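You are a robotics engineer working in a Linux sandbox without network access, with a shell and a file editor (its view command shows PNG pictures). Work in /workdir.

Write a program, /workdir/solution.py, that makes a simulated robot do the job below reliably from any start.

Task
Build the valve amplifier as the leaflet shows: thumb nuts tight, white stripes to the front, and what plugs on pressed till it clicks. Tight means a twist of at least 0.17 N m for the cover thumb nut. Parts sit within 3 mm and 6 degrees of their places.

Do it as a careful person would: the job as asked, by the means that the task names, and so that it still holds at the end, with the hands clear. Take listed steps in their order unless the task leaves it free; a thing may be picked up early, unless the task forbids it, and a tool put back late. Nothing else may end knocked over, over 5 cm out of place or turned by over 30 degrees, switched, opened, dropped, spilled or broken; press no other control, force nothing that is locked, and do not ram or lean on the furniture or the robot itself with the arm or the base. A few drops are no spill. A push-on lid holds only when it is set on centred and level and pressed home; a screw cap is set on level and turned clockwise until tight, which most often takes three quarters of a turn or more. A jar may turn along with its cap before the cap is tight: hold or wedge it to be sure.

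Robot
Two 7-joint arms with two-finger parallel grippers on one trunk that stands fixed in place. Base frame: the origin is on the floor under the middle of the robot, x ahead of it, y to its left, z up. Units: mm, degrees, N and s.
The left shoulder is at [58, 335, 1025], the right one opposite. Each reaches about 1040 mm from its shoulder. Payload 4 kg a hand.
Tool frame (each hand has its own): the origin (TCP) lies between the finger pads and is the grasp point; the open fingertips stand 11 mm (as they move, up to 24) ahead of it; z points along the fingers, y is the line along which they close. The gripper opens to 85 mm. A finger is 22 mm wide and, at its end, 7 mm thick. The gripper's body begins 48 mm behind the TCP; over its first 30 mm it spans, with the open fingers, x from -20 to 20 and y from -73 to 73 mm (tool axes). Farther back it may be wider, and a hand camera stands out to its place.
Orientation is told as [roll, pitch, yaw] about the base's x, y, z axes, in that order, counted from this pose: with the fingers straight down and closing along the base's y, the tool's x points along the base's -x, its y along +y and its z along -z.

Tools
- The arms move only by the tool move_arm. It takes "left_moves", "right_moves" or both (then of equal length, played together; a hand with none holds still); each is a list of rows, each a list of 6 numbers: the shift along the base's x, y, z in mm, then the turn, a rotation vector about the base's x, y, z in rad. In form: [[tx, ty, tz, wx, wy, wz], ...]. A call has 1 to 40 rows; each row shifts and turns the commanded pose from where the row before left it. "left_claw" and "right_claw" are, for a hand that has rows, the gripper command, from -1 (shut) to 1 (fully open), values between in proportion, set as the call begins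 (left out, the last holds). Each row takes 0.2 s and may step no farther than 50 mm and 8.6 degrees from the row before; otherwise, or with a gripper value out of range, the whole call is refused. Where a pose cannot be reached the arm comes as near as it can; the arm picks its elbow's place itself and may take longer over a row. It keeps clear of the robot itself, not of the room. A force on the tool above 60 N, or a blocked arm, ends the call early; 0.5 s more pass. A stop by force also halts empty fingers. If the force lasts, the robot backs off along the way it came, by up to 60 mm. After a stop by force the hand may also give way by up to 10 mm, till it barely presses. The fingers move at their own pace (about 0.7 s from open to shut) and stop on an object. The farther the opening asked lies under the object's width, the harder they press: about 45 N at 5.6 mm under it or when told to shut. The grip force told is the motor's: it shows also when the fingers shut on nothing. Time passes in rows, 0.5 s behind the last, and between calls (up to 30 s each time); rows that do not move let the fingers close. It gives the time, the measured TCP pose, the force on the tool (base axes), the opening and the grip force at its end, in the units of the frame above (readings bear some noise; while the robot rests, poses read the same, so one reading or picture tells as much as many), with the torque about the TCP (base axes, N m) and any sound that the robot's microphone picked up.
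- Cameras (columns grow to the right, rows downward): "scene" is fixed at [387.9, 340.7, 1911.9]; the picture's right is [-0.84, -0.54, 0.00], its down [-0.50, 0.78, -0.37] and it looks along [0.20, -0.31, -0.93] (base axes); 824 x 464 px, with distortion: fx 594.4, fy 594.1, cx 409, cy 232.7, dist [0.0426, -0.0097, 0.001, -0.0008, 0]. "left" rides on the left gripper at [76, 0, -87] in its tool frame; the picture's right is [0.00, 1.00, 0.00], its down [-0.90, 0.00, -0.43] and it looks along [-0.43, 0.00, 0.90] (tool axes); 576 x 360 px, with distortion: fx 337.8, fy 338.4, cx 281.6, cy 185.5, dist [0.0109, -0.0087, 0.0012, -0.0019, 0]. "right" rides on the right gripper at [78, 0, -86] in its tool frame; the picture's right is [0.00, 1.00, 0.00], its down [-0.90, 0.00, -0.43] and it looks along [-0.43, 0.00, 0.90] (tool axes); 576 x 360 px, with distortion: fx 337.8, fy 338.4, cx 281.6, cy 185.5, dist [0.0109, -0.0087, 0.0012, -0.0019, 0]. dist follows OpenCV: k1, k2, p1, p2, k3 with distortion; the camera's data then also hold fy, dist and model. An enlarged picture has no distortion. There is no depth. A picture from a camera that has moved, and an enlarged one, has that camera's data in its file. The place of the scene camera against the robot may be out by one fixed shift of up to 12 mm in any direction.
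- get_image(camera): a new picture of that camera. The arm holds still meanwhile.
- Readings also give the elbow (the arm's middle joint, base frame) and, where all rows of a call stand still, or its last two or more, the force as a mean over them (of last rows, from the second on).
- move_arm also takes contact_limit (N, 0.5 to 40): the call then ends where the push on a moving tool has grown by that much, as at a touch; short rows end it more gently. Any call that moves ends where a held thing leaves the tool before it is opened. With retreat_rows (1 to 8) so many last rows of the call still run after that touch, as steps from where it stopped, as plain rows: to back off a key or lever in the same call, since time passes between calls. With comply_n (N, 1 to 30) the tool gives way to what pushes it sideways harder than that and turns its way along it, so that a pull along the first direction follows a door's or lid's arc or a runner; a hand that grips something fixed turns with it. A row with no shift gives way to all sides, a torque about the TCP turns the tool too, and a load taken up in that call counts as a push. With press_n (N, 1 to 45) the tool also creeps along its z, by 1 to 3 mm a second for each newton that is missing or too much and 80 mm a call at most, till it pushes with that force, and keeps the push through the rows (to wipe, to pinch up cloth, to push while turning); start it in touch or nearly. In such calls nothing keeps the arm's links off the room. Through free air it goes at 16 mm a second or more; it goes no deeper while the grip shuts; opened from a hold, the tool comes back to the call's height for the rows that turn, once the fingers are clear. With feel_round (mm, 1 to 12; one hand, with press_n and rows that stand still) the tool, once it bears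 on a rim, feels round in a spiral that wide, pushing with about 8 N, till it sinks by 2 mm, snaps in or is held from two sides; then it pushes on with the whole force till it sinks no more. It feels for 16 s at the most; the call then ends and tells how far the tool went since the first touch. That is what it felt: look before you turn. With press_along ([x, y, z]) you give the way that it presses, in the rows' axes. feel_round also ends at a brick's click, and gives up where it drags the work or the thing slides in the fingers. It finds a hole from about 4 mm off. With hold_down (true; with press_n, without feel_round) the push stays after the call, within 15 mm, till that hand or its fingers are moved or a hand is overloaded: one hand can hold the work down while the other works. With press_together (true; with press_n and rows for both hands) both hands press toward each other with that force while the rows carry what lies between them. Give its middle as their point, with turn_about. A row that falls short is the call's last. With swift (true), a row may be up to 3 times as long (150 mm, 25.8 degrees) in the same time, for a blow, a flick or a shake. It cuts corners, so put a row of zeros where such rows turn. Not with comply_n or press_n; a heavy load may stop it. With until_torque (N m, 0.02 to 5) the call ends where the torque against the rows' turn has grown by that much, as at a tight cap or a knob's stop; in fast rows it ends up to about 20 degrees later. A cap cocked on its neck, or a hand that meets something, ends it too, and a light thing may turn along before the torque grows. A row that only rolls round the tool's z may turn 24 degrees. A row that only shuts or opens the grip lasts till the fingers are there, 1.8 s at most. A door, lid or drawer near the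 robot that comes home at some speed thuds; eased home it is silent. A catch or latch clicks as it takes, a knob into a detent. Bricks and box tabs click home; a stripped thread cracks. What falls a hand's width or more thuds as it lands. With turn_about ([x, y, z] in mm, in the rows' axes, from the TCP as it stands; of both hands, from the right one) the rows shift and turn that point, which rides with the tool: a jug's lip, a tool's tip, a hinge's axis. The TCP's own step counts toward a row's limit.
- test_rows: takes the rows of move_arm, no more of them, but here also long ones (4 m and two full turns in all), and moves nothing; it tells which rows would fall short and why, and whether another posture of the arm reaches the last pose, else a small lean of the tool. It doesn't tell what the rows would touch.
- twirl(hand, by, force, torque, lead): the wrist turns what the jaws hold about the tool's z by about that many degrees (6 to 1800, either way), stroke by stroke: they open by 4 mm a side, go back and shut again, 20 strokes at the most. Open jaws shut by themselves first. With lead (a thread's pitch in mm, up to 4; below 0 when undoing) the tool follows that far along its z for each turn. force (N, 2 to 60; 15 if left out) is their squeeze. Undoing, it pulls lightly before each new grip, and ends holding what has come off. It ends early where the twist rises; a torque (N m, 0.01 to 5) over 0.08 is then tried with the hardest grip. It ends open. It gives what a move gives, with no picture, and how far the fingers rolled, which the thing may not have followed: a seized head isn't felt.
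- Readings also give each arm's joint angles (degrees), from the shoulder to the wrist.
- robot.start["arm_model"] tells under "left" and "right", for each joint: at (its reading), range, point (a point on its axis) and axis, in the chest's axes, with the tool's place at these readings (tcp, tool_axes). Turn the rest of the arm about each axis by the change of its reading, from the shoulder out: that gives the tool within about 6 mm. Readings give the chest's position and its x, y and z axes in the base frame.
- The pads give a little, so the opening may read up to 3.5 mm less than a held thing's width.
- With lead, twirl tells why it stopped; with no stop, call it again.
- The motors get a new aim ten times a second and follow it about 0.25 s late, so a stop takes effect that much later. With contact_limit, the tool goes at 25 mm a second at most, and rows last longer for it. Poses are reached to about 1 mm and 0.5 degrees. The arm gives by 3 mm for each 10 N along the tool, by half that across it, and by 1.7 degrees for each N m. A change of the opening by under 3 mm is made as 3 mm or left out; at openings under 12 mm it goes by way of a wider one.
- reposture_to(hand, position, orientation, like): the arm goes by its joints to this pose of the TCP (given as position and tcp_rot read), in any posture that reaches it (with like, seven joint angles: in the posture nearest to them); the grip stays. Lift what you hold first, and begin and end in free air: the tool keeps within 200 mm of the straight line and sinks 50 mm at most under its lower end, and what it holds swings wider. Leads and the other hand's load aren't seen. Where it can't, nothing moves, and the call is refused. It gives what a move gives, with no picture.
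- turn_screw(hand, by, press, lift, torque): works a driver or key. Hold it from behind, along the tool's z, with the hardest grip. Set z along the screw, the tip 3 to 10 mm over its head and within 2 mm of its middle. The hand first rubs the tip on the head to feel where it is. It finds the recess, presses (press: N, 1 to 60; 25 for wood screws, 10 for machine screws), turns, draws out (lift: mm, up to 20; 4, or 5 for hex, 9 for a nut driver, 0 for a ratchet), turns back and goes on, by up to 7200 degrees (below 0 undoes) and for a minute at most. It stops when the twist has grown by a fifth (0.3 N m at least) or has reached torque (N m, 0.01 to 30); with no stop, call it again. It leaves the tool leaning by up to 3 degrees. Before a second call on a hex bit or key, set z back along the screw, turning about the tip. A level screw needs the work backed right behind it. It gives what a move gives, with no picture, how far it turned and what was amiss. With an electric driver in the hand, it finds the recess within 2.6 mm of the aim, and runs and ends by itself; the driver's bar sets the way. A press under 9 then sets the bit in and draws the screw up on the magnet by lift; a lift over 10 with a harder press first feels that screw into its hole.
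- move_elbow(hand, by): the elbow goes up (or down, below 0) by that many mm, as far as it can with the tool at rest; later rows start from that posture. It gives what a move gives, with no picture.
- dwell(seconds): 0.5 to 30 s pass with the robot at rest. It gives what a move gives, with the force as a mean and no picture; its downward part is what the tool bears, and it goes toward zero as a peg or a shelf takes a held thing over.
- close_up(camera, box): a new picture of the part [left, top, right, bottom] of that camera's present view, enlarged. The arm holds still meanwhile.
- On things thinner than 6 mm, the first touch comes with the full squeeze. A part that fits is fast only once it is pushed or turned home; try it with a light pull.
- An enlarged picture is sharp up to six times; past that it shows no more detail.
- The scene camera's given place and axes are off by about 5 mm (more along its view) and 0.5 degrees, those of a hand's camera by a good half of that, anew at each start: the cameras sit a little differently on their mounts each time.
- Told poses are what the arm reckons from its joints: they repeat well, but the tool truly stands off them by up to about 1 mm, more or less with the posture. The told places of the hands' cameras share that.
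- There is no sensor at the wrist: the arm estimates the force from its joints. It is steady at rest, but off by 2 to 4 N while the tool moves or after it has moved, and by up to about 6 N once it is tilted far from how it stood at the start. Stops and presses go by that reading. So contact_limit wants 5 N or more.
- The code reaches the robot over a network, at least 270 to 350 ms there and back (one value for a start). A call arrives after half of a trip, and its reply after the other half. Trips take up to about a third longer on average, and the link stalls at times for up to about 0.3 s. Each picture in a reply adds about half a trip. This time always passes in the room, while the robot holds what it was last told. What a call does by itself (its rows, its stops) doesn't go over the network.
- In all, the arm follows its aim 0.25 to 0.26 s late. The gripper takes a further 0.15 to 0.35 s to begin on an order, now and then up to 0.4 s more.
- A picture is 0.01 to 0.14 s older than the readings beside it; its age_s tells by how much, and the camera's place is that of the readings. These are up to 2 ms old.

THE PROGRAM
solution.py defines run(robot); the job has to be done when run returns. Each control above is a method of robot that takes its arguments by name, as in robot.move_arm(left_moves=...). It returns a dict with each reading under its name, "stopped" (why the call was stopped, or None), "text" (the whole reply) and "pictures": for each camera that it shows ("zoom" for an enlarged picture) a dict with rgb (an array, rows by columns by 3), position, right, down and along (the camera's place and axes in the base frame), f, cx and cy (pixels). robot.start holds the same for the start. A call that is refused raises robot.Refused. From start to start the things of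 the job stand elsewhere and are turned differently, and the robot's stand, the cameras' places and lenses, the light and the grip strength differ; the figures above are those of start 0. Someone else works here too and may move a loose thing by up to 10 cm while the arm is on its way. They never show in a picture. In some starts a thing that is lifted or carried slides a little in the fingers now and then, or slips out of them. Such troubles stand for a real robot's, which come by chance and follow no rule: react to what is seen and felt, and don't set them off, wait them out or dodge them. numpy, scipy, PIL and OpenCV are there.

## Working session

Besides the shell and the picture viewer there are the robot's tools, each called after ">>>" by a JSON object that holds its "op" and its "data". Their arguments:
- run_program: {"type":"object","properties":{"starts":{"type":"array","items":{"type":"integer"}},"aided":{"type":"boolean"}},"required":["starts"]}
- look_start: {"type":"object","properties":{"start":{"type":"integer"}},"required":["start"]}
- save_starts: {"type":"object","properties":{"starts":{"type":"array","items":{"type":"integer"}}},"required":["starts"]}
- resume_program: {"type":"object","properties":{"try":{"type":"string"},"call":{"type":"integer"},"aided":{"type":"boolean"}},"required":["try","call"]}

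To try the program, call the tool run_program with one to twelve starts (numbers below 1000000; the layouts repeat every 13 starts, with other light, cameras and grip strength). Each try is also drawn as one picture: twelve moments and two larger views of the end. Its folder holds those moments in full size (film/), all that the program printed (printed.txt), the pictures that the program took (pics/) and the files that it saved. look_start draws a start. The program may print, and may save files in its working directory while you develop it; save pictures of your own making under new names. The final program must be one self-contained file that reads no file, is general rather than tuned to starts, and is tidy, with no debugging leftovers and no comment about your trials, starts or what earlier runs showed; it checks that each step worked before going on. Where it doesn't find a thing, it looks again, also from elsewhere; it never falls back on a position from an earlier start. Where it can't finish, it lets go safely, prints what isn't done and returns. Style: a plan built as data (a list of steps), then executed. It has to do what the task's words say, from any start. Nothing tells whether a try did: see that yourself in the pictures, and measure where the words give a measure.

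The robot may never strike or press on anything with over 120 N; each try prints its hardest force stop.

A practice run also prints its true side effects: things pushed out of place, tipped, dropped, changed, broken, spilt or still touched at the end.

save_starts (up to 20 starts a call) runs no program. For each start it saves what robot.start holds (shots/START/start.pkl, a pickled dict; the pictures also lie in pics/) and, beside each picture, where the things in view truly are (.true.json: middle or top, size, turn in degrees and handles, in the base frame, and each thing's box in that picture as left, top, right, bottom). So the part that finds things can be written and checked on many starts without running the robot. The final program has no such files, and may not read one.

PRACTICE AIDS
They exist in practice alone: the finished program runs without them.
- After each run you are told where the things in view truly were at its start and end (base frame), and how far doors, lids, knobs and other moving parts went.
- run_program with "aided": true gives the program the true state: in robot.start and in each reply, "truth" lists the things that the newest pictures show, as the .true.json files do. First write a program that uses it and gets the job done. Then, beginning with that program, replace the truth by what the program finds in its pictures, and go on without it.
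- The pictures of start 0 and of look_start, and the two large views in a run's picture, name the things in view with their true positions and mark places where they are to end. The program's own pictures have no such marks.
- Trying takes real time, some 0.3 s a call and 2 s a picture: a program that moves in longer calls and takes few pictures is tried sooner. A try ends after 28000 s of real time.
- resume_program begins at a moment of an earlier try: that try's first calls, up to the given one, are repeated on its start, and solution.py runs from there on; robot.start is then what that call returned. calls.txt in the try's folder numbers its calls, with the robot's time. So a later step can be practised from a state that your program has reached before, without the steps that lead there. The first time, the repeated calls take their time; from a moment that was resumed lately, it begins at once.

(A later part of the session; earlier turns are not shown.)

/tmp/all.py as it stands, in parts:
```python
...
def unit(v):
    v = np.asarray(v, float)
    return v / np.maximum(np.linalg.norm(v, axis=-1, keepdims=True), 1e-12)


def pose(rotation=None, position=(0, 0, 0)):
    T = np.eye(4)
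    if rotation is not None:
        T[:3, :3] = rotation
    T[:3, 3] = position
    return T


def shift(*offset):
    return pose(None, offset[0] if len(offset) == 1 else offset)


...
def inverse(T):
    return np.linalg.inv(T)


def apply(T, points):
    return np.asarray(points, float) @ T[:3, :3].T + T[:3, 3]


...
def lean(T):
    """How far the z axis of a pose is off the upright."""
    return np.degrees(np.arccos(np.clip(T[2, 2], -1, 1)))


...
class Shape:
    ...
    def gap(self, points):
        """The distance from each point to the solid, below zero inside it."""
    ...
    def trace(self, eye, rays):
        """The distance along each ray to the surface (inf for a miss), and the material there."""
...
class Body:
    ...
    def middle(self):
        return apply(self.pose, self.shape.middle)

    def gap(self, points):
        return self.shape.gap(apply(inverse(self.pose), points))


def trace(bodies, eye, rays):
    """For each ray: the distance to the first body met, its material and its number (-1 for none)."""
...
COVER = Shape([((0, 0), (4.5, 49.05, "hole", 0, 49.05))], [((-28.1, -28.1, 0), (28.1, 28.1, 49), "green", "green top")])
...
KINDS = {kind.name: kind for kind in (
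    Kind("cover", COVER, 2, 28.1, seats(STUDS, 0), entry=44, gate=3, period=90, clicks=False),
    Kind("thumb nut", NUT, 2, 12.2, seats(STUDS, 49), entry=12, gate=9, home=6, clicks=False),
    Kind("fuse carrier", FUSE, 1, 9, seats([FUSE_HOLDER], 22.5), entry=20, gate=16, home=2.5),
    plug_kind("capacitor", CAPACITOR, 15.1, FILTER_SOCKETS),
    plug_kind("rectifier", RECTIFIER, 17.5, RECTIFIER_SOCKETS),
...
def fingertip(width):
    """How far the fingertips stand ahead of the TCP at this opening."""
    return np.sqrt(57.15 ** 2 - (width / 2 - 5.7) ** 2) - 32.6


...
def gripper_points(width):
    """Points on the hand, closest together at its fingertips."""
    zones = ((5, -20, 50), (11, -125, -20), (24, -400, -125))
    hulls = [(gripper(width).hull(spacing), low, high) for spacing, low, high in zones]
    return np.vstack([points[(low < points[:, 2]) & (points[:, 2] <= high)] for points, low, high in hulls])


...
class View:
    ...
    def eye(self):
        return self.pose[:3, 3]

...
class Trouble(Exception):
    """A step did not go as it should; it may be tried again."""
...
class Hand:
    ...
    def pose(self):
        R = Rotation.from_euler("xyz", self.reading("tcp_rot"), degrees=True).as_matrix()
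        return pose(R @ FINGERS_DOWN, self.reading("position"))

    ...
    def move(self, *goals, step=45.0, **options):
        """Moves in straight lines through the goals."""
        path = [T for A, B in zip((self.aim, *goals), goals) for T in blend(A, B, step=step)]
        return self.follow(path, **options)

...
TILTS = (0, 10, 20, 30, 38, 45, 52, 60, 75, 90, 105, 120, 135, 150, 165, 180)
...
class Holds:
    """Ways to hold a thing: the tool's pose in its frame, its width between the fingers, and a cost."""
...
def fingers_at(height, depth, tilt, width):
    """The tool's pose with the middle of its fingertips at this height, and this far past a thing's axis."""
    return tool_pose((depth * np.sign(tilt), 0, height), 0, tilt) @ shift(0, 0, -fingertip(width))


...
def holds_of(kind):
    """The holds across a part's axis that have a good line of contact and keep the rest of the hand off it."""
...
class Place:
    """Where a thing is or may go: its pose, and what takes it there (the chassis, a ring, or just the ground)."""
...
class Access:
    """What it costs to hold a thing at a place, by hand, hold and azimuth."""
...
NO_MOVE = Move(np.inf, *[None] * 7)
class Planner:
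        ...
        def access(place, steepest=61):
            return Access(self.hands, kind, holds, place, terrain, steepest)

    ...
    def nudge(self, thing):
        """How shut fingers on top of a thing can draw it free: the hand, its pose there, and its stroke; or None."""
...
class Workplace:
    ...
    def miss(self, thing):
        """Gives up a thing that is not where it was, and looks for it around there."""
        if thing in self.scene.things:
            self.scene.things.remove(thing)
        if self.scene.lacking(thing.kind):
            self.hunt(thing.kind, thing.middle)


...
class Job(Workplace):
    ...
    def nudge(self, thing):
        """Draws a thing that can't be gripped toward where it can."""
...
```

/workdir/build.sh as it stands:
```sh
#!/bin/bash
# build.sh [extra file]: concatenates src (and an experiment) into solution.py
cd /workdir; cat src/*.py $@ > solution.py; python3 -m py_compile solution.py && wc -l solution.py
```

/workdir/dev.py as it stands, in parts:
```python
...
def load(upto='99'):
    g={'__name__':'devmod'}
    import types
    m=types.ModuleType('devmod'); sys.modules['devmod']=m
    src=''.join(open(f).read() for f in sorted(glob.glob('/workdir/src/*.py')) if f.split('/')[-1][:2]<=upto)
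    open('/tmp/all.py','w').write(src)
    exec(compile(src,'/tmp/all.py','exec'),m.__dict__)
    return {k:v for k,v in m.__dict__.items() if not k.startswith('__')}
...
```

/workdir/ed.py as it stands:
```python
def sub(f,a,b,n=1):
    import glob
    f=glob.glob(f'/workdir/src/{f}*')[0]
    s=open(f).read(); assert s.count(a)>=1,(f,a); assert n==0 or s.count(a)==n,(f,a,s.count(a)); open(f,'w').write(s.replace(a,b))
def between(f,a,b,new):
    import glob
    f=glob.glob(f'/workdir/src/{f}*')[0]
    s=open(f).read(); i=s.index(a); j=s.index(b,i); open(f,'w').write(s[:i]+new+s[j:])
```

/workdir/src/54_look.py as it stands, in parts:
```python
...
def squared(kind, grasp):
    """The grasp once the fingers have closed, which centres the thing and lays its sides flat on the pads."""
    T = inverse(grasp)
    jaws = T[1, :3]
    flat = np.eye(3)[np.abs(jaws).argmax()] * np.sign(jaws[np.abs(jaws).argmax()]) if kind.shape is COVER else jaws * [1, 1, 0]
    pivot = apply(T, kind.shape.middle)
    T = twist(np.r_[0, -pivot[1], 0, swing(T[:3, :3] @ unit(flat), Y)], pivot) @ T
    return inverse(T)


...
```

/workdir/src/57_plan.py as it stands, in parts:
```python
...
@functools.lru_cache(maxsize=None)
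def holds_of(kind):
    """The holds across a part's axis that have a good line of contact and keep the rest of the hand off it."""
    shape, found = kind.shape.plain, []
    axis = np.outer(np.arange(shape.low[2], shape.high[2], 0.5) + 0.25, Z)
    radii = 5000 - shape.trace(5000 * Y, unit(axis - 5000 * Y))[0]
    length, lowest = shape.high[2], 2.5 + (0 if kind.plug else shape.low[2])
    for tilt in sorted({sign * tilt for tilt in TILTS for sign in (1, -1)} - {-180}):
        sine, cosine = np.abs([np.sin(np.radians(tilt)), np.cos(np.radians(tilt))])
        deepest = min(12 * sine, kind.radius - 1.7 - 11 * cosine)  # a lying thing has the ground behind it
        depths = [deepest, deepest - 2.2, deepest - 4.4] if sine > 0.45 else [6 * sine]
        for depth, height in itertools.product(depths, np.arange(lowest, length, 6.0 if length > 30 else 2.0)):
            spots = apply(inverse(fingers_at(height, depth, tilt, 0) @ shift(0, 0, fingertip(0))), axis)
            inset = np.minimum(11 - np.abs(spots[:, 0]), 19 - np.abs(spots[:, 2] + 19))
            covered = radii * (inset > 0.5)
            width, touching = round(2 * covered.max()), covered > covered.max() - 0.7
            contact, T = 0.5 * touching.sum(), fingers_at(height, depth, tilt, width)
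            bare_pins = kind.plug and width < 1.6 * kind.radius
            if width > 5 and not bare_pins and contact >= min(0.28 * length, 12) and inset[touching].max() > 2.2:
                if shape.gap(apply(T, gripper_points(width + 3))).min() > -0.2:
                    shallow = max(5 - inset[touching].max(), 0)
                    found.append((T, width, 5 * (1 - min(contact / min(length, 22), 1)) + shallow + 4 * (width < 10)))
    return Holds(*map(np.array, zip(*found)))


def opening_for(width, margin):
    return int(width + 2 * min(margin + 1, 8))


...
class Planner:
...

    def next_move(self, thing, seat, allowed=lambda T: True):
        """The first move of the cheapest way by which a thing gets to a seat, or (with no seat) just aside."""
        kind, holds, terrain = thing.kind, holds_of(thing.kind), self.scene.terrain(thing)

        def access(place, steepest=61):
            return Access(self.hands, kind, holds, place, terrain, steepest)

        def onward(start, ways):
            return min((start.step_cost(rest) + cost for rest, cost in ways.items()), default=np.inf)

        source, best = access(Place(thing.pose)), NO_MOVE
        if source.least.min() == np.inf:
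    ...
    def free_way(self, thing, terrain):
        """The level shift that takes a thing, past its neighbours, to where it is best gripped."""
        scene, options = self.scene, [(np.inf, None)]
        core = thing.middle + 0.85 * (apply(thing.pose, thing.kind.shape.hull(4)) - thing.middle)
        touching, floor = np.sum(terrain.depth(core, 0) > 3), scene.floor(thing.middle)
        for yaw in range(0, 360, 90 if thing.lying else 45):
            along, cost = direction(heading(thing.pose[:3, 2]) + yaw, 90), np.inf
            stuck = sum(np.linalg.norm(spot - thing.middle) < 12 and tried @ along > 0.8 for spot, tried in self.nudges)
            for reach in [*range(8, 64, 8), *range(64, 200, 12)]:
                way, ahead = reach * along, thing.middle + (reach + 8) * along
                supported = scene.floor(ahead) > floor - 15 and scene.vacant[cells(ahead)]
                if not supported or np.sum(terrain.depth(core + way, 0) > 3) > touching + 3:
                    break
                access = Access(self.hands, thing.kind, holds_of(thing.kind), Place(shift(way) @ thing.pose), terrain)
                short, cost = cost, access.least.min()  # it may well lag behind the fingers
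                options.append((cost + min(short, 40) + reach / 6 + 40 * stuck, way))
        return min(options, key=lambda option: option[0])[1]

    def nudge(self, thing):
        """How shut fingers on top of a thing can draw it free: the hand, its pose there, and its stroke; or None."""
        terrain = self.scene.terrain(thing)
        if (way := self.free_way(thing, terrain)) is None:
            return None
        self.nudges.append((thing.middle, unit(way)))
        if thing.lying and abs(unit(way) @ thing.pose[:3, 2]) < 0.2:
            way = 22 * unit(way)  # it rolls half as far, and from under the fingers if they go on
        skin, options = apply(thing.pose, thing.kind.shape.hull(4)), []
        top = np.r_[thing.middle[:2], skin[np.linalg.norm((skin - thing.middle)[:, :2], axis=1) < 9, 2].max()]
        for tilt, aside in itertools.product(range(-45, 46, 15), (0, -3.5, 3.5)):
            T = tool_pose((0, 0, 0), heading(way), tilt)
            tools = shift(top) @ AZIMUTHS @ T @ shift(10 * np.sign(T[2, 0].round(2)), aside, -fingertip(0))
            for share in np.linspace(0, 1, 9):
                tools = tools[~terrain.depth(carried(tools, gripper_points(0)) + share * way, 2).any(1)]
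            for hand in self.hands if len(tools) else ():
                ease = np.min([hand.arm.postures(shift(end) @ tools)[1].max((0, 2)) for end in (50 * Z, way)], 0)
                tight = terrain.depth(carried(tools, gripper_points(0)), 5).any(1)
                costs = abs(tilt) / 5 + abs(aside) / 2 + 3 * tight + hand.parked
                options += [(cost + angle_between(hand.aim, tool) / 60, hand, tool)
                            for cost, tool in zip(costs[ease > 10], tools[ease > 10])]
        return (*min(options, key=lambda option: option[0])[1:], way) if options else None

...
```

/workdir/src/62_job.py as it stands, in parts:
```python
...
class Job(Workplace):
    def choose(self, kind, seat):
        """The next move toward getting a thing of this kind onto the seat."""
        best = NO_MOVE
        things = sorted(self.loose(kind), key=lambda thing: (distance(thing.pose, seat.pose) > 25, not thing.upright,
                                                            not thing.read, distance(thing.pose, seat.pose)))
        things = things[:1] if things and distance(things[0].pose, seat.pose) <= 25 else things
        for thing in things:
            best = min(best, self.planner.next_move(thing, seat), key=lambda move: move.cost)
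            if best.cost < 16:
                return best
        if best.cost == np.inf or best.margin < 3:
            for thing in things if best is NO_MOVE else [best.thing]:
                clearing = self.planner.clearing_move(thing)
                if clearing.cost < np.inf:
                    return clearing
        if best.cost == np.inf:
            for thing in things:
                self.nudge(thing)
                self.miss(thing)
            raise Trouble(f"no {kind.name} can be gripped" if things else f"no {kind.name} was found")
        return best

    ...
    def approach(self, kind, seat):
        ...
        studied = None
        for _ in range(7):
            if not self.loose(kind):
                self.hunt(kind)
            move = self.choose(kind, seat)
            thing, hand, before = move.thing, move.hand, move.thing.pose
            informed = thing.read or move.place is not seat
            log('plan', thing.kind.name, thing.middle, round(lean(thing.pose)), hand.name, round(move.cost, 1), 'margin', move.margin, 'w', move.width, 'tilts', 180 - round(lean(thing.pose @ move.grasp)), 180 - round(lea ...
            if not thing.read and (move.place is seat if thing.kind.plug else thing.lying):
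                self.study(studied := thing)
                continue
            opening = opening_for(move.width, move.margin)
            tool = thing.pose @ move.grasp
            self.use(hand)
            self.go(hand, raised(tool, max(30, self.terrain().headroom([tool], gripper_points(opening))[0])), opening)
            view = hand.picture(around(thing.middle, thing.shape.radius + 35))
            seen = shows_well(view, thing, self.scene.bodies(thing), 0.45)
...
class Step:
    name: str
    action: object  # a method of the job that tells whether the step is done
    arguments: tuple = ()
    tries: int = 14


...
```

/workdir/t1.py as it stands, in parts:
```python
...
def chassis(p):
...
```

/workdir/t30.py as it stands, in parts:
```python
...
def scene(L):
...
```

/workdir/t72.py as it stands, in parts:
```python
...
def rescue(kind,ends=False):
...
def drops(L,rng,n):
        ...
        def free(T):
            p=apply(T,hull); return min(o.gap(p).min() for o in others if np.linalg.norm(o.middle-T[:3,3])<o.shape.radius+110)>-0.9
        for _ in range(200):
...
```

```bash
cd /workdir && cat > e9.py <<'EOF'
from ed import *
between('57', "def holds_of(kind):", "def opening_for", '''def holds_of(kind, scant=False):
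    """The holds across a part's axis that have a good line of contact and keep the rest of the hand off it.

    Scant holds, which may also be by the pins or by the two ends, only do to lift a lying part out of a tight spot."""
    shape, found = kind.shape.plain, []
    axis = np.outer(np.arange(shape.low[2], shape.high[2], 0.5) + 0.25, Z)
    radii = 5000 - shape.trace(5000 * Y, unit(axis - 5000 * Y))[0]
    length, lowest = shape.high[2], 2.5 + (0 if kind.plug else shape.low[2])
    heights = np.arange(shape.low[2] - 6, length + 8, 3.0) if scant else np.arange(lowest, length, 6.0 if length > 30 else 2.0)
    for tilt in sorted({sign * tilt for tilt in (range(45, 136, 15) if scant else TILTS) for sign in (1, -1)} - {-180}):
        sine, cosine = np.abs([np.sin(np.radians(tilt)), np.cos(np.radians(tilt))])
        deepest = min(12 * sine, kind.radius - 1.7 - 11 * cosine)  # a lying thing has the ground behind it
        depths = deepest - 2.2 * np.arange(5 if scant else 3) if sine > 0.45 else [6 * sine]
        for depth, height in itertools.product(depths, heights):
            spots = apply(inverse(fingers_at(height, depth, tilt, 0) @ shift(0, 0, fingertip(0))), axis)
            inset = np.minimum(11 - np.abs(spots[:, 0]), 19 - np.abs(spots[:, 2] + 19))
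            covered = radii * (inset > 0.5)
            width, touching = round(2 * covered.max()), covered > covered.max() - 0.7
            contact, T = 0.5 * touching.sum(), fingers_at(height, depth, tilt, width)
            bare_pins = kind.plug and width < 1.6 * kind.radius
            firm = contact >= 5 if scant else contact >= min(0.28 * length, 12) and not bare_pins
            if width > 5 and firm and inset[touching].max() > 2.2:
                if shape.gap(apply(T, gripper_points(width + 3))).min() > -0.2:
                    shallow = max(5 - inset[touching].max(), 0)
                    found.append((T, width, 5 * (1 - min(contact / min(length, 22), 1)) + shallow + 4 * (width < 10)))
    if scant and (width := round(length - shape.low[2])) < 76:
        found += [(pose(np.c_[Y, Z, X], shape.middle) @ shift(0, 0, depth - fingertip(width)), width, 9 - depth / 2)
                  for depth in (4, 7, 10)]
    return Holds(*map(np.array, zip(*found)))


''')
sub('57', '''    def next_move(self, thing, seat, allowed=lambda T: True):
        """The first move of the cheapest way by which a thing gets to a seat, or (with no seat) just aside."""
        kind, holds, terrain = thing.kind, holds_of(thing.kind), self.scene.terrain(thing)
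''', '''    def rescue(self, thing):
        """A move that takes a lying thing out of a tight spot by a scant hold, and lays it down in the open."""
        if not thing.lying or thing.kind.shape is COVER:
            return NO_MOVE
        holds = holds_of(thing.kind, scant=True)
        best = Access(self.hands, thing.kind, holds, Place(thing.pose), self.scene.terrain(thing)).least.min(0).argsort()[:12]
        return self.next_move(thing, None, lambda T: lean(T) > 45, Holds(holds.poses[best], holds.widths[best], holds.costs[best]))

    def next_move(self, thing, seat, allowed=lambda T: True, holds=None):
        """The first move of the cheapest way by which a thing gets to a seat, or (with no seat) just aside."""
        kind, holds, terrain = thing.kind, holds or holds_of(thing.kind), self.scene.terrain(thing)
''')
sub('57', "    return int(width + 2 * min(margin + 1, 8))", "    return int(min(width + 2 * min(margin + 1, 8), 85))")
between('62', "        if best.cost == np.inf:\n", "    def nudge(self", '''        for thing in things if best.cost == np.inf else ():
            best = min(best, self.planner.rescue(thing), key=lambda move: move.cost)
        if best.cost == np.inf:
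            for thing in things:
                self.nudge(thing)
                self.miss(thing)
            raise Trouble(f"no {kind.name} can be gripped" if things else f"no {kind.name} was found")
        return best

''')
sub('62', "(move.place is seat if thing.kind.plug else thing.lying):", "(move.place is seat if thing.kind.plug else thing.lying and lean(move.goal) < 45):")
sub('54', """    flat = np.eye(3)[np.abs(jaws).argmax()] * np.sign(jaws[np.abs(jaws).argmax()]) if kind.shape is COVER else jaws * [1, 1, 0]
""", """    nearest = np.eye(3)[np.abs(jaws).argmax()] * np.sign(jaws[np.abs(jaws).argmax()])
    flat = nearest if kind.shape is COVER or nearest[2] else jaws * [1, 1, 0]
""")
sub('57', """        if thing.lying and abs(unit(way) @ thing.pose[:3, 2]) < 0.2:
            way = 22 * unit(way)  # it rolls half as far, and from under the fingers if they go on
""", """        rolls = thing.lying and abs(unit(way) @ thing.pose[:3, 2]) < 0.2
        way = 22 * unit(way) if rolls else 1.3 * way  # it lags behind the fingers, and soon rolls from under them
""")
sub('57', "short, cost = cost, access.least.min()  # it may well lag behind the fingers", "short, cost = cost, access.least.min()")
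sub('62', "tries: int = 14", "tries: int = 20")
EOF
python3 e9.py && ./build.sh && cat > t73.py <<'EOF'
from t72 import *
import glob
rng=np.random.default_rng(int(sys.argv[1])); C=collections.Counter()
print({k.name:(len(holds_of(k).poses),len(holds_of(k,True).poses)) for k in KINDS.values() if k.seats})
for f in sys.argv[2:]:
    folder='runs/'+f; state=pickle.load(open(sorted(glob.glob(folder+'/cp*.pkl'),key=lambda s:int(s.split('cp')[-1][:-4]))[0],'rb'))
    for S,t in drops((folder,state),rng,25):
        ter=S.terrain(t); where='plate' if t.middle[2]>811 else 'mat'
        if Access(H,t.kind,holds_of(t.kind),Place(t.pose),ter).least.min()<np.inf: continue
        P=Planner(S,H); t0=time.time(); m=P.rescue(t); t0=time.time()-t0
        print(f[-3:],t.kind.name,where,apply(inverse(S.chassis.pose),t.middle).round(),round(m.cost,1),m.width,m.margin,round(t0,1), m.cost==np.inf and bool(P.nudge(t)),flush=True)
EOF
sed -i 's/for o in others if np.linalg.norm(o.middle-T\[:3,3\])<o.shape.radius+110)/for o in others if o is S.mat or np.linalg.norm(o.middle-T[:3,3])<o.shape.radius+110)/' t72.py
export OMP_NUM_THREADS=1; (timeout 550 python3 t73.py 1 021_start143 021_start144 021_start147 > o1.txt 2>&1 &  timeout 550 python3 t73.py 2 022_start151 022_start152 > o2.txt 2>&1; wait); cat o1.txt o2.txt | cut -c1-250
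```

```text
2682 solution.py
{'cover': (512, 1323), 'thumb nut': (313, 293), 'fuse carrier': (613, 345), 'capacitor': (636, 1605), 'rectifier': (674, 1860), 'power valve': (612, 1722), 'driver valve': (366, 1247), 'knob': (543, 495)}
143 power valve mat [-183.   -4.  -35.] inf None None 2.7 False
143 fuse carrier mat [165. 107. -41.] inf None None 0.6 False
143 knob plate [ 35. -39.  13.] 47.5 19 1.5 0.5 False
143 power valve plate [-51. -40.  15.] 43.4 19 1.5 0.5 False
143 rectifier mat [-298.   59.  -33.] 42.5 35 1.5 3.0 False
143 power valve plate [ -8. -40.  15.] 32.7 19 5.0 0.5 False
143 knob plate [-26. -30.  13.] 42.2 26 1.5 0.4 False
144 driver valve plate [-93. -47.  15.] inf None None 2.8 False
144 capacitor mat [-280.  -77.  -35.] 41.9 29 1.5 2.5 False
144 thumb nut plate [-47.  87.  12.] inf None None 0.3 True
144 knob mat [177. -36. -37.] 43.9 26 1.5 0.3 False
144 power valve plate [  7. -42.  15.] 39.9 28 3.0 0.5 False
147 capacitor mat [-183.  163.  -35.] inf None None 0.4 True
147 thumb nut plate [41.  9. 12.] inf None None 0.0 True
147 power valve plate [-70. -43.  15.] inf None None 0.1 True
147 knob mat [175.  33. -37.] 47.3 19 1.5 0.7 False
147 capacitor mat [-254.  -83.  -35.] 40.5 31 1.5 0.5 False
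147 capacitor mat [-213.  -77.  -35.] 38.6 30 1.5 0.4 False
{'cover': (512, 1323), 'thumb nut': (313, 293), 'fuse carrier': (613, 345), 'capacitor': (636, 1605), 'rectifier': (674, 1860), 'power valve': (612, 1722), 'driver valve': (366, 1247), 'knob': (543, 495)}
151 power valve plate [75. 23. 15.] inf None None 3.0 False
151 knob plate [-90. -55.  13.] inf None None 0.3 False
151 thumb nut mat [-269.  -55.  -38.] 35.9 14 3.0 0.6 False
151 knob plate [-91. -35.  13.] inf None None 0.0 False
151 power valve plate [26. 19. 15.] inf None None 0.1 False
151 fuse carrier plate [-146.   25.    9.] 35.1 18 3.0 0.9 False
151 power valve mat [185.   1. -35.] inf None None 0.1 True
151 driver valve mat [203.  45. -35.] 42.4 27 1.5 3.3 False
151 power valve mat [213.  41. -35.] 35.7 31 3.0 0.4 False
151 knob plate [-111.  -39.   13.] inf None None 0.0 False
152 thumb nut mat [175.  36. -38.] inf None None 0.0 False
152 thumb nut mat [179.  29. -38.] 38.7 14 3.0 0.7 False
152 knob mat [  15. -120.  -37.] inf None None 0.0 True
152 thumb nut mat [327. -26. -38.] inf None None 0.0 True
152 power valve plate [-33.   3.  15.] inf None None 0.1 False
```

```bash
cd /workdir && cat > e9.py <<'EOF'
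from ed import *
sub('57', "options.append((cost + min(short, 40) + reach / 6 + 40 * stuck, way))", "options.append((min(cost, 120 - reach / 3) + min(short, 40) + reach / 6 + 40 * stuck + 15 * (yaw % 90 > 0), way))")
sub('57', "range(0, 360, 90 if thing.lying else 45)", "range(0, 360, 45)")
sub('57', "abs(unit(way) @ thing.pose[:3, 2]) < 0.2", "abs(unit(way) @ thing.pose[:3, 2]) < 0.8")
sub('57', "(0, -3.5, 3.5)):", "(0, -3, 3, -6, 6)):")
EOF
python3 e9.py && ./build.sh; export OMP_NUM_THREADS=1; (timeout 550 python3 t73.py 1 021_start143 021_start144 > o1.txt 2>&1 &  timeout 550 python3 t73.py 2 022_start151 022_start152 > o2.txt 2>&1; wait); cat o1.txt o2.txt | grep inf | cut -c1-250; echo "dict(tries=7,limit=2500,steps=1,resume=('/workdir/runs/022_start152',204))" > cfg.txt
```

```text
2682 solution.py
143 power valve mat [-183.   -4.  -35.] inf None None 2.8 True
143 fuse carrier mat [165. 107. -41.] inf None None 0.6 False
144 driver valve plate [-93. -47.  15.] inf None None 2.8 True
144 thumb nut plate [-47.  87.  12.] inf None None 0.3 True
151 power valve plate [75. 23. 15.] inf None None 3.0 False
151 knob plate [-90. -55.  13.] inf None None 0.2 True
151 knob plate [-91. -35.  13.] inf None None 0.0 False
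151 power valve plate [26. 19. 15.] inf None None 0.1 False
151 power valve mat [185.   1. -35.] inf None None 0.1 True
151 knob plate [-111.  -39.   13.] inf None None 0.0 False
152 thumb nut mat [175.  36. -38.] inf None None 0.0 True
152 knob mat [  15. -120.  -37.] inf None None 0.0 True
152 thumb nut mat [327. -26. -38.] inf None None 0.0 True
152 power valve plate [-33.   3.  15.] inf None None 0.1 False
```

>>> {"op": "resume_program", "data": {"try": "022_start152", "call": 204, "aided": true}}

```text
start 152: the program ran to its end; ended at 555 s after 76 calls; force stops 0; side effects: none; picture: runs/026_start152/film.png
truly, at the start (base frame, mm): amplifier chassis middle [700.0, -20.0, 816.0], turned -90.0 degrees; transformer cover middle [737.0, -248.0, 785.0], turned -125.0 degrees; transformer cover middle [745.0, -438.0, 781.0], turned 73.0 degrees; rectifier valve middle [735.0, 335.0, 815.0], turned -65.0 degrees; power valve middle [575.0, 265.0, 808.0], turned -120.0 degrees; power valve middle [655.0, 335.0, 808.0], turned -80.0 degrees; power valve middle [655.0, 195.0, 808.0], turned -50.0 degrees; power valve middle [735.0, 265.0, 808.0], turned -105.0 degrees; driver valve middle [575.0, 195.0, 798.0], turned -125.0 degrees; driver valve middle [655.0, 265.0, 798.0], turned -70.0 degrees; filter capacitor middle [692.0, 180.0, 776.0], turned 140.0 degrees; filter capacitor middle [539.0, 525.0, 765.0], turned -76.0 degrees; cover thumb nut middle [690.0, -235.0, 768.0], turned -90.0 degrees; cover thumb nut middle [690.0, -303.0, 768.0], turned -90.0 degrees; fuse carrier middle [616.0, -429.0, 759.0], turned -168.0 degrees; pointer knob middle [545.0, -33.0, 770.0], turned -148.0 degrees
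truly, at the end (base frame, mm): amplifier chassis middle [700.0, -20.0, 816.0], turned -90.0 degrees; transformer cover middle [762.0, 99.0, 835.0], turned -179.0 degrees; transformer cover middle [745.0, -439.0, 781.0], turned 73.0 degrees; rectifier valve middle [735.0, 335.0, 815.0], turned -65.0 degrees; power valve middle [575.0, 265.0, 808.0], turned -120.0 degrees; power valve middle [655.0, 335.0, 808.0], turned -80.0 degrees; power valve middle [575.0, 334.0, 808.0], turned -49.0 degrees; power valve middle [735.0, 265.0, 808.0], turned -105.0 degrees; driver valve middle [575.0, 195.0, 798.0], turned -125.0 degrees; driver valve middle [655.0, 265.0, 798.0], turned -70.0 degrees; filter capacitor middle [762.0, -72.0, 847.0], turned -86.0 degrees; filter capacitor middle [762.0, 32.0, 847.0], turned -93.0 degrees; cover thumb nut middle [690.0, -235.0, 768.0], turned -90.0 degrees; cover thumb nut middle [690.0, -303.0, 768.0], turned -90.0 degrees; fuse carrier middle [616.0, -429.0, 759.0], turned -168.0 degrees; pointer knob middle [545.0, -33.0, 770.0], turned -148.0 degrees
```

```bash
cd /workdir; grep -vE "review False|chassis 0|  mv " $(ls -d runs/*_start152 | tail -1)/log.txt | cut -c1-170 | head -70
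```

```text
[209 v2 398s] searched [('capacitor', array([718.,  96., 825.]), 92)]
[209 v2 398s] plan capacitor [718.   96.  825.2] 92 left 36.7 margin 3.0 w 71 tilts 15 0 to [635.5 422.  764.8] 90 False
[211 v3 411s] review True capacitor 90 [718.   96.  825.2] [0.6 0.9 2.2] 0.73 85 4.7 4.7
[214 v4 417s] at grasp 0.79 92 4.8 [-0.2 -0.   0.2  0.2  0.   0.2] hand off [-0.7 -0.2  0.1]
[218 v5 425s] held 1 0.83 184 3.72 [[-0.2 -1.   0.1] [ 0.1  0.   0.1]] 0.83 183 3.73 [[-0.2 -1.   0.1] [ 0.1  0.   0.1]]
[218 v5 425s] line up [ 1.4 -0.2 35.7] 0.2 1.39
[220 v5 430s]   call move_arm {'contact_limit': 7} stopped in row 4 (left hand): the force on the tool changed by as much as was asked; the commanded pose now li [] [-1.1
[220 v5 430s] lowered 1.4
[222 v5 432s] plan capacitor [612.  422.  764.8] 90 left 29.3 margin 9.0 w 30 tilts 38 52 to [655.1 194.8 775.6] 0 False
[224 v5 451s]   call reposture_to {'hand': 'left'} None [] [1.1, -0.4, -1.3] 85.0 []
[226 v6 453s] review True capacitor 91 [612.  422.  764.8] [-1.2  7.9  1.1] 0.96 121 2.6 0.2
[229 v7 457s] at grasp 0.93 132 1.1 [-1.4  0.   0.3  0.   0.5  0.3] hand off [-0.1 -1.1  1.4]
[234 v8 470s] holder 1.0 45 [0.9 0.5 0. ]
[235 v9 470s] witness 0.54 13 [0.6 0.2 1.5]
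[235 v9 470s] held 2 0.67 228 6.83 [[-1.3 -0.6 -1.8] [-0.7 -0.   0. ]] 0.71 238 7.86 [[-6.   0.1 -1.1] [ 0.3  8.9 -0.2]]
[235 v9 470s] line up [-1.3 -1.7 54.1] 1.2 2.37
[237 v10 474s] holder 0.95 38 [-0.   0.2 -0. ]
[238 v11 474s] witness 0.0 0 [ 3.2 -5.4 -5.7]
[238 v11 474s] held 1 0.76 105 3.75 [[-1.  -0.1  0.1] [-0.1  1.7  0. ]] 0.87 115 3.91 [[-1.7 -0.1 -0.1] [-0.1  2.9  0. ]]
[238 v11 474s] line up [ 0.2 -2.  16.4] 1.8 2.36
[240 v12 477s] holder 0.97 32 [-0.2 -0.   0. ]
[241 v13 477s] witness 0.0 0 [ 3.2 -5.4 -5.7]
[241 v13 477s] held 1 0.84 114 4.03 [[-0.3 -0.  -0. ] [-0.   0.5 -0. ]] 0.85 115 4.04 [[-0.3 -0.  -0.1] [ 0.   0.5 -0. ]]
[241 v13 477s] line up [-0.5  0.3 15.7] 0.7 0.62
[243 v13 482s]   call move_arm {'contact_limit': 7} stopped in row 10 (left hand): the force on the tool changed by as much as was asked; the commanded pose now l [] [-0.
[243 v13 482s] lowered 2.3
[245 v13 485s] plan capacitor [655.7 195.5 799.1] 0 left 3.3 margin 9.0 w 30 tilts 30 30 to [761.1 -72.2 823.5] 0 True
[247 v14 495s] review True capacitor 1 [655.7 195.5 799.1] [-0.2 -1.9  0.6] 0.76 186 4.6 4.0
[247 v14 495s] stripe 0 0.07 -0.55 -0.0
[249 v15 499s] review True capacitor 1 [655.6 193.5 799.7] [0.2 0.4 0.2] 0.79 194 4.5 4.6
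[249 v15 499s] stripe 96 0.24 0.48 -0.0
[251 v16 503s] review True capacitor 0 [655.7 193.9 799.9] [ 0.2 -0.2 -0.3] 0.76 182 4.6 4.7
[251 v16 503s] stripe 0 -0.36 0.44 0.0
[253 v17 507s] review True capacitor 1 [655.9 193.7 799.6] [-0.4  0.6 -0.2] 0.85 152 4.6 4.6
[253 v17 507s] stripe 107 0.21 -0.21 0.0
[254 v18 507s] other driver valve [574.9 195.2 798.3] [ 0.1  0.1 -0. ] 0.69 112
[254 v18 507s] stripe 0 -0.08 0.57 0.0
[255 v19 507s] other power valve [575.1 265.4 808.3] [0.4 0.1 0. ] 0.71 96
[255 v19 507s] stripe 0 0.07 -0.6 0.0
[255 v19 507s] plan capacitor [655.6 194.  799.6] 1 left 15.5 margin 9.0 w 30 tilts 37 38 to [761.1 -72.2 823.5] 0 True
[257 v20 515s] review True capacitor 0 [655.6 194.  799.6] [ 0.6 -0.   0.1] 0.99 82 4.9 5.0
[260 v21 519s] at grasp 1.0 110 4.7 [-0.   0.2  1.5 -0.1  0.1  0. ] hand off [-1.3  0.6  0.6]
[266 v23 529s] witness 0.76 749 [ 0.7 -0.4  0.4]
[266 v23 529s] held 2 0.8 197 4.24 [[ 0.5 -0.3 -2. ] [-0.3  0.7  0. ]] 0.81 198 4.24 [[ 0.5 -0.3 -2. ] [-0.3  0.7  0. ]]
[266 v23 529s] line up [-0.3 -0.3 53.5] 0.6 0.6
[269 v25 533s] witness 0.7 502 [ 0.5 -0.2  0.5]
[269 v25 533s] held 2 0.94 209 3.6 [[-0.1  0.1 -1.6] [-0.2  0.1 -0. ]] 0.94 209 3.6 [[-0.1  0.1 -1.6] [-0.3  0.1 -0. ]]
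[269 v25 533s] line up [-0.3  0.6 16.3] 0.3 0.66
[271 v25 539s] lowered 2.7
[272 v25 540s]   call move_arm {'press_n': 28, 'press_along': [0, 0, -1]} None ['heard: snap'] [-5.6, 3.0, 21.1] 29.2 []
[273 v25 542s]   call move_arm {'press_n': 6, 'press_along': [0, 0, -1]} None [] [-0.9, 1.0, 8.2] 29.2 []
[277 v26 546s] stripe 0 -0.06 -0.01 0.0
[277 v26 546s] check capacitor False 1.0 110 [ 0.  -0.1  2.5] 0.1 0.0
[279 v27 549s] stripe 157 0.46 -0.04 -0.0
[279 v27 549s] check capacitor True 0.95 194 [ 0.2 -0.2  1.8] 1.1 3.7
[279 v27 549s] PRINT done: put on capacitor 2
[279 v27 549s] == done; next: None cpu 25 real 264
```

```bash
cd /workdir && echo "dict(tries=9,limit=7000)" > cfg.txt && ./build.sh && cp -r src src_027
```

```text
2682 solution.py
```

>>> {"op": "run_program", "data": {"starts": [150,164,165,166,167,168,149], "aided": true}}

```text
start 150: the program ran to its end; ended at 1346 s after 663 calls; force stops 0; side effects: none; picture: runs/027_start150/film.png
truly, at the start (base frame, mm): amplifier chassis middle [700.0, -20.0, 816.0], turned -90.0 degrees; transformer cover middle [647.0, -414.0, 785.0], turned 167.0 degrees; transformer cover middle [781.0, -432.0, 782.0], turned 63.0 degrees; rectifier valve middle [735.0, 335.0, 815.0], turned -65.0 degrees; power valve middle [575.0, 265.0, 808.0], turned -120.0 degrees; power valve middle [655.0, 335.0, 808.0], turned -80.0 degrees; power valve middle [655.0, 195.0, 808.0], turned -50.0 degrees; power valve middle [735.0, 265.0, 808.0], turned -105.0 degrees; driver valve middle [575.0, 195.0, 798.0], turned -125.0 degrees; driver valve middle [655.0, 265.0, 798.0], turned -70.0 degrees; filter capacitor middle [548.0, 140.0, 776.0], turned 164.0 degrees; filter capacitor middle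 [605.0, 477.0, 765.0], turned 65.0 degrees; cover thumb nut middle [690.0, -235.0, 768.0], turned -90.0 degrees; cover thumb nut middle [651.0, -288.0, 768.0], turned -91.0 degrees; fuse carrier middle [754.0, -339.0, 770.0], turned -9.0 degrees; pointer knob middle [731.0, -241.0, 770.0], turned 79.0 degrees
truly, at the end (base frame, mm): amplifier chassis middle [700.0, -20.0, 816.0], turned -90.0 degrees; transformer cover middle [763.0, 98.0, 835.0], turned 90.0 degrees; transformer cover middle [763.0, -138.0, 835.0], turned 90.0 degrees; rectifier valve middle [688.0, -20.0, 863.0], turned -91.0 degrees; power valve middle [688.0, -142.0, 856.0], turned -89.0 degrees; power valve middle [688.0, 41.0, 856.0], turned -90.0 degrees; power valve middle [688.0, -81.0, 856.0], turned -89.0 degrees; power valve middle [688.0, 102.0, 856.0], turned -90.0 degrees; driver valve middle [626.0, 102.0, 846.0], turned -90.0 degrees; driver valve middle [626.0, -142.0, 846.0], turned -91.0 degrees; filter capacitor middle [762.0, -72.0, 847.0], turned -90.0 degrees; filter capacitor middle [762.0, 32.0, 847.0], turned -88.0 degrees; cover thumb nut middle [762.0, 98.0, 867.0], turned -110.0 degrees; cover thumb nut middle [762.0, -138.0, 867.0], turned -125.0 degrees; fuse carrier middle [762.0, -20.0, 831.0], turned 144.0 degrees; pointer knob middle [628.0, 38.0, 824.0], turned -90.0 degrees

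start 164: the program ran to its end; ended at 3008 s after 1110 calls; force stops 0; side effects: va fuse on the floor; picture: runs/027_start164/film.png
truly, at the start (base frame, mm): amplifier chassis middle [629.0, 27.0, 816.0], turned 84.0 degrees; transformer cover middle [738.0, -207.0, 785.0], turned -129.0 degrees; transformer cover middle [825.0, -306.0, 785.0], turned 146.0 degrees; rectifier valve middle [735.0, 385.0, 815.0], turned -65.0 degrees; power valve middle [575.0, 315.0, 808.0], turned -120.0 degrees; power valve middle [655.0, 385.0, 808.0], turned -80.0 degrees; power valve middle [655.0, 245.0, 808.0], turned -50.0 degrees; power valve middle [735.0, 315.0, 808.0], turned -105.0 degrees; driver valve middle [575.0, 245.0, 798.0], turned -125.0 degrees; driver valve middle [655.0, 315.0, 798.0], turned -70.0 degrees; filter capacitor middle [735.0, 245.0, 799.0], turned -60.0 degrees; filter capacitor middle [545.0, 411.0, 776.0], turned 109.0 degrees; cover thumb nut middle [690.0, -185.0, 768.0], turned -90.0 degrees; cover thumb nut middle [690.0, -253.0, 768.0], turned -90.0 degrees; fuse carrier middle [626.0, -258.0, 770.0], turned 137.0 degrees; pointer knob middle [545.0, -226.0, 770.0], turned 73.0 degrees
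truly, at the end (base frame, mm): amplifier chassis middle [621.0, 33.0, 816.0], turned 87.0 degrees; transformer cover middle [552.0, -81.0, 835.0], turned -94.0 degrees; transformer cover middle [566.0, 155.0, 835.0], turned 176.0 degrees; rectifier valve middle [633.0, 33.0, 863.0], turned 87.0 degrees; power valve middle [640.0, 154.0, 856.0], turned 86.0 degrees; power valve middle [636.0, 93.0, 856.0], turned 87.0 degrees; power valve middle [625.0, -89.0, 856.0], turned 86.0 degrees; power valve middle [629.0, -28.0, 856.0], turned 85.0 degrees; driver valve middle [687.0, -93.0, 846.0], turned 86.0 degrees; driver valve middle [702.0, 151.0, 846.0], turned 87.0 degrees; filter capacitor middle [556.0, -15.0, 847.0], turned 88.0 degrees; filter capacitor middle [562.0, 89.0, 847.0], turned 87.0 degrees; cover thumb nut middle [552.0, -81.0, 867.0], turned -155.0 degrees; cover thumb nut middle [566.0, 155.0, 867.0], turned -124.0 degrees; fuse carrier middle [264.0, -25.0, 9.0], turned -86.0 degrees; pointer knob middle [689.0, -29.0, 824.0], turned 90.0 degrees
  the fuse carrier has slipped
  the fuse carrier could not be made out
  the fuse carrier could not be made out
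  the fuse carrier could not be made out
  the fuse carrier could not be made out
  the fuse carrier could not be made out
  the fuse carrier could not be made out
FAILED put on fuse carrier 1
  the knob is not between the fingers as it was
  the knob did not go into its place
  the knob did not go into its place
  the knob did not come up
  the knob did not come up
  the knob did not come up
  the knob did not come up
  the knob did not come up
FAILED put on knob 2
not done: put on knob 2, put on knob 3

start 165: the program ran to its end; ended at 1411 s after 703 calls; force stops 0; side effects: none; picture: runs/027_start165/film.png
truly, at the start (base frame, mm): amplifier chassis middle [700.0, -20.0, 816.0], turned -90.0 degrees; transformer cover middle [737.0, -248.0, 785.0], turned -125.0 degrees; transformer cover middle [745.0, -438.0, 781.0], turned 73.0 degrees; rectifier valve middle [735.0, 335.0, 815.0], turned -65.0 degrees; power valve middle [575.0, 265.0, 808.0], turned -120.0 degrees; power valve middle [655.0, 335.0, 808.0], turned -80.0 degrees; power valve middle [655.0, 195.0, 808.0], turned -50.0 degrees; power valve middle [735.0, 265.0, 808.0], turned -105.0 degrees; driver valve middle [575.0, 195.0, 798.0], turned -125.0 degrees; driver valve middle [655.0, 265.0, 798.0], turned -70.0 degrees; filter capacitor middle [692.0, 180.0, 776.0], turned 140.0 degrees; filter capacitor middle [538.0, 528.0, 765.0], turned -76.0 degrees; cover thumb nut middle [690.0, -235.0, 768.0], turned -90.0 degrees; cover thumb nut middle [690.0, -303.0, 768.0], turned -90.0 degrees; fuse carrier middle [616.0, -429.0, 759.0], turned -168.0 degrees; pointer knob middle [545.0, -33.0, 770.0], turned -148.0 degrees
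truly, at the end (base frame, mm): amplifier chassis middle [700.0, -20.0, 816.0], turned -90.0 degrees; transformer cover middle [762.0, 98.0, 835.0], turned 180.0 degrees; transformer cover middle [763.0, -137.0, 835.0], turned 90.0 degrees; rectifier valve middle [688.0, -20.0, 863.0], turned -89.0 degrees; power valve middle [688.0, -142.0, 856.0], turned -90.0 degrees; power valve middle [688.0, 41.0, 856.0], turned -89.0 degrees; power valve middle [688.0, -81.0, 856.0], turned -90.0 degrees; power valve middle [688.0, 102.0, 856.0], turned -89.0 degrees; driver valve middle [626.0, 102.0, 846.0], turned -90.0 degrees; driver valve middle [626.0, -142.0, 846.0], turned -88.0 degrees; filter capacitor middle [762.0, -72.0, 847.0], turned -90.0 degrees; filter capacitor middle [762.0, 32.0, 847.0], turned -89.0 degrees; cover thumb nut middle [762.0, 98.0, 867.0], turned -130.0 degrees; cover thumb nut middle [762.0, -138.0, 867.0], turned -113.0 degrees; fuse carrier middle [762.0, -20.0, 831.0], turned 44.0 degrees; pointer knob middle [628.0, 38.0, 824.0], turned -89.0 degrees
  no fuse carrier can be gripped

start 166: the program ran to its end; ended at 1250 s after 633 calls; force stops 0; side effects: none; picture: runs/027_start166/film.png
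truly, at the start (base frame, mm): amplifier chassis middle [675.0, -48.0, 816.0], turned -178.0 degrees; transformer cover middle [821.0, -284.0, 785.0], turned -116.0 degrees; transformer cover middle [765.0, -393.0, 785.0], turned -105.0 degrees; rectifier valve middle [735.0, 335.0, 815.0], turned -65.0 degrees; power valve middle [575.0, 265.0, 808.0], turned -120.0 degrees; power valve middle [655.0, 335.0, 808.0], turned -80.0 degrees; power valve middle [655.0, 195.0, 808.0], turned -50.0 degrees; power valve middle [735.0, 265.0, 808.0], turned -105.0 degrees; driver valve middle [575.0, 195.0, 798.0], turned -125.0 degrees; driver valve middle [655.0, 265.0, 798.0], turned -70.0 degrees; filter capacitor middle [722.0, 108.0, 776.0], turned 79.0 degrees; filter capacitor middle [669.0, 136.0, 776.0], turned -58.0 degrees; cover thumb nut middle [690.0, -235.0, 768.0], turned -90.0 degrees; cover thumb nut middle [690.0, -303.0, 768.0], turned -90.0 degrees; fuse carrier middle [654.0, -378.0, 770.0], turned -130.0 degrees; pointer knob middle [551.0, -232.0, 770.0], turned -150.0 degrees
truly, at the end (base frame, mm): amplifier chassis middle [675.0, -49.0, 816.0], turned -178.0 degrees; transformer cover middle [795.0, -106.0, 835.0], turned -88.0 degrees; transformer cover middle [560.0, -114.0, 835.0], turned -178.0 degrees; rectifier valve middle [675.0, -37.0, 863.0], turned -179.0 degrees; power valve middle [736.0, -35.0, 856.0], turned 179.0 degrees; power valve middle [614.0, -39.0, 856.0], turned -178.0 degrees; power valve middle [553.0, -41.0, 856.0], turned -178.0 degrees; power valve middle [797.0, -33.0, 856.0], turned -179.0 degrees; driver valve middle [795.0, 29.0, 846.0], turned -179.0 degrees; driver valve middle [551.0, 21.0, 846.0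], turned -178.0 degrees; filter capacitor middle [625.0, -112.0, 847.0], turned -177.0 degrees; filter capacitor middle [729.0, -109.0, 847.0], turned -178.0 degrees; cover thumb nut middle [795.0, -107.0, 867.0], turned -127.0 degrees; cover thumb nut middle [560.0, -114.0, 867.0], turned -120.0 degrees; fuse carrier middle [677.0, -111.0, 831.0], turned 138.0 degrees; pointer knob middle [731.0, 25.0, 824.0], turned -177.0 degrees

start 167: the program ran to its end; ended at 1295 s after 632 calls; force stops 0; side effects: none; picture: runs/027_start167/film.png
truly, at the start (base frame, mm): amplifier chassis middle [700.0, -20.0, 816.0], turned -90.0 degrees; transformer cover middle [790.0, -245.0, 785.0], turned -78.0 degrees; transformer cover middle [711.0, -406.0, 785.0], turned 154.0 degrees; rectifier valve middle [735.0, 335.0, 815.0], turned -65.0 degrees; power valve middle [575.0, 265.0, 808.0], turned -120.0 degrees; power valve middle [655.0, 335.0, 808.0], turned -80.0 degrees; power valve middle [655.0, 195.0, 808.0], turned -50.0 degrees; power valve middle [735.0, 265.0, 808.0], turned -105.0 degrees; driver valve middle [575.0, 195.0, 798.0], turned -125.0 degrees; driver valve middle [655.0, 265.0, 798.0], turned -70.0 degrees; filter capacitor middle [560.0, 90.0, 776.0], turned -18.0 degrees; filter capacitor middle [575.0, 335.0, 799.0], turned -115.0 degrees; cover thumb nut middle [690.0, -235.0, 768.0], turned -90.0 degrees; cover thumb nut middle [690.0, -303.0, 768.0], turned -90.0 degrees; fuse carrier middle [605.0, -417.0, 764.0], turned -82.0 degrees; pointer knob middle [614.0, -215.0, 770.0], turned 147.0 degrees
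truly, at the end (base frame, mm): amplifier chassis middle [700.0, -20.0, 816.0], turned -90.0 degrees; transformer cover middle [762.0, 98.0, 835.0], turned -90.0 degrees; transformer cover middle [762.0, -138.0, 835.0], turned 180.0 degrees; rectifier valve middle [688.0, -20.0, 863.0], turned -91.0 degrees; power valve middle [688.0, 41.0, 856.0], turned -89.0 degrees; power valve middle [688.0, -81.0, 856.0], turned -90.0 degrees; power valve middle [688.0, -142.0, 856.0], turned -90.0 degrees; power valve middle [688.0, 102.0, 856.0], turned -90.0 degrees; driver valve middle [626.0, 102.0, 846.0], turned -90.0 degrees; driver valve middle [626.0, -142.0, 846.0], turned -91.0 degrees; filter capacitor middle [762.0, -72.0, 847.0], turned -92.0 degrees; filter capacitor middle [762.0, 32.0, 847.0], turned -90.0 degrees; cover thumb nut middle [762.0, 98.0, 867.0], turned -119.0 degrees; cover thumb nut middle [762.0, -138.0, 867.0], turned -108.0 degrees; fuse carrier middle [762.0, -20.0, 831.0], turned -135.0 degrees; pointer knob middle [628.0, 38.0, 824.0], turned -90.0 degrees
  no fuse carrier can be gripped

start 168: the program ran to its end; ended at 1555 s after 753 calls; force stops 0; side effects: none; picture: runs/027_start168/film.png
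truly, at the start (base frame, mm): amplifier chassis middle [700.0, 30.0, 816.0], turned -90.0 degrees; transformer cover middle [825.0, -382.0, 782.0], turned -152.0 degrees; transformer cover middle [748.0, -231.0, 785.0], turned -10.0 degrees; rectifier valve middle [735.0, 385.0, 815.0], turned -65.0 degrees; power valve middle [575.0, 315.0, 808.0], turned -120.0 degrees; power valve middle [655.0, 385.0, 808.0], turned -80.0 degrees; power valve middle [655.0, 245.0, 808.0], turned -50.0 degrees; power valve middle [706.0, 296.0, 776.0], turned -6.0 degrees; driver valve middle [575.0, 245.0, 798.0], turned -125.0 degrees; driver valve middle [655.0, 315.0, 798.0], turned -70.0 degrees; filter capacitor middle [735.0, 245.0, 799.0], turned -60.0 degrees; filter capacitor middle [522.0, 505.0, 765.0], turned 128.0 degrees; cover thumb nut middle [690.0, -185.0, 768.0], turned -90.0 degrees; cover thumb nut middle [690.0, -253.0, 768.0], turned -90.0 degrees; fuse carrier middle [698.0, -365.0, 770.0], turned 159.0 degrees; pointer knob middle [546.0, -259.0, 770.0], turned 168.0 degrees
truly, at the end (base frame, mm): amplifier chassis middle [700.0, 30.0, 816.0], turned -90.0 degrees; transformer cover middle [763.0, -89.0, 835.0], turned -180.0 degrees; transformer cover middle [763.0, 148.0, 835.0], turned -90.0 degrees; rectifier valve middle [688.0, 30.0, 863.0], turned -90.0 degrees; power valve middle [688.0, 91.0, 856.0], turned -89.0 degrees; power valve middle [688.0, -31.0, 856.0], turned -90.0 degrees; power valve middle [688.0, 152.0, 856.0], turned -90.0 degrees; power valve middle [688.0, -92.0, 856.0], turned -90.0 degrees; driver valve middle [626.0, 152.0, 846.0], turned -90.0 degrees; driver valve middle [626.0, -92.0, 846.0], turned -92.0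 degrees; filter capacitor middle [762.0, 82.0, 847.0], turned -90.0 degrees; filter capacitor middle [762.0, -22.0, 847.0], turned -86.0 degrees; cover thumb nut middle [762.0, 148.0, 867.0], turned -148.0 degrees; cover thumb nut middle [762.0, -88.0, 867.0], turned -133.0 degrees; fuse carrier middle [762.0, 30.0, 832.0], turned 119.0 degrees; pointer knob middle [628.0, 30.0, 824.0], turned -90.0 degrees
  the capacitor did not go into its place
  the capacitor did not go into its place

start 149: the program ran to its end; ended at 1523 s after 768 calls; force stops 0; side effects: none; picture: runs/027_start149/film.png
truly, at the start (base frame, mm): amplifier chassis middle [700.0, -20.0, 816.0], turned -90.0 degrees; transformer cover middle [790.0, -245.0, 785.0], turned -78.0 degrees; transformer cover middle [810.0, -431.0, 783.0], turned 141.0 degrees; rectifier valve middle [735.0, 335.0, 815.0], turned -65.0 degrees; power valve middle [575.0, 265.0, 808.0], turned -120.0 degrees; power valve middle [655.0, 335.0, 808.0], turned -80.0 degrees; power valve middle [655.0, 195.0, 808.0], turned -50.0 degrees; power valve middle [759.0, 289.0, 776.0], turned 99.0 degrees; driver valve middle [575.0, 195.0, 798.0], turned -125.0 degrees; driver valve middle [655.0, 265.0, 798.0], turned -70.0 degrees; filter capacitor middle [711.0, 168.0, 776.0], turned -129.0 degrees; filter capacitor middle [621.0, 334.0, 776.0], turned -16.0 degrees; cover thumb nut middle [690.0, -235.0, 768.0], turned -90.0 degrees; cover thumb nut middle [690.0, -303.0, 768.0], turned -90.0 degrees; fuse carrier middle [576.0, -301.0, 770.0], turned -26.0 degrees; pointer knob middle [538.0, -64.0, 770.0], turned -87.0 degrees
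truly, at the end (base frame, mm): amplifier chassis middle [700.0, -20.0, 816.0], turned -90.0 degrees; transformer cover middle [763.0, 98.0, 835.0], turned -90.0 degrees; transformer cover middle [763.0, -138.0, 835.0], turned -180.0 degrees; rectifier valve middle [688.0, -20.0, 863.0], turned -90.0 degrees; power valve middle [688.0, 41.0, 856.0], turned -90.0 degrees; power valve middle [688.0, 102.0, 856.0], turned -90.0 degrees; power valve middle [688.0, -81.0, 856.0], turned -91.0 degrees; power valve middle [688.0, -142.0, 856.0], turned -90.0 degrees; driver valve middle [626.0, 102.0, 846.0], turned -91.0 degrees; driver valve middle [626.0, -142.0, 846.0], turned -91.0 degrees; filter capacitor middle [762.0, 32.0, 847.0], turned -90.0 degrees; filter capacitor middle [762.0, -72.0, 847.0], turned -91.0 degrees; cover thumb nut middle [762.0, 98.0, 867.0], turned -146.0 degrees; cover thumb nut middle [762.0, -138.0, 867.0], turned -162.0 degrees; fuse carrier middle [762.0, -20.0, 831.0], turned -120.0 degrees; pointer knob middle [628.0, 38.0, 824.0], turned -92.0 degrees
  the thumb nut did not come up
  the power valve sits badly between the fingers
```

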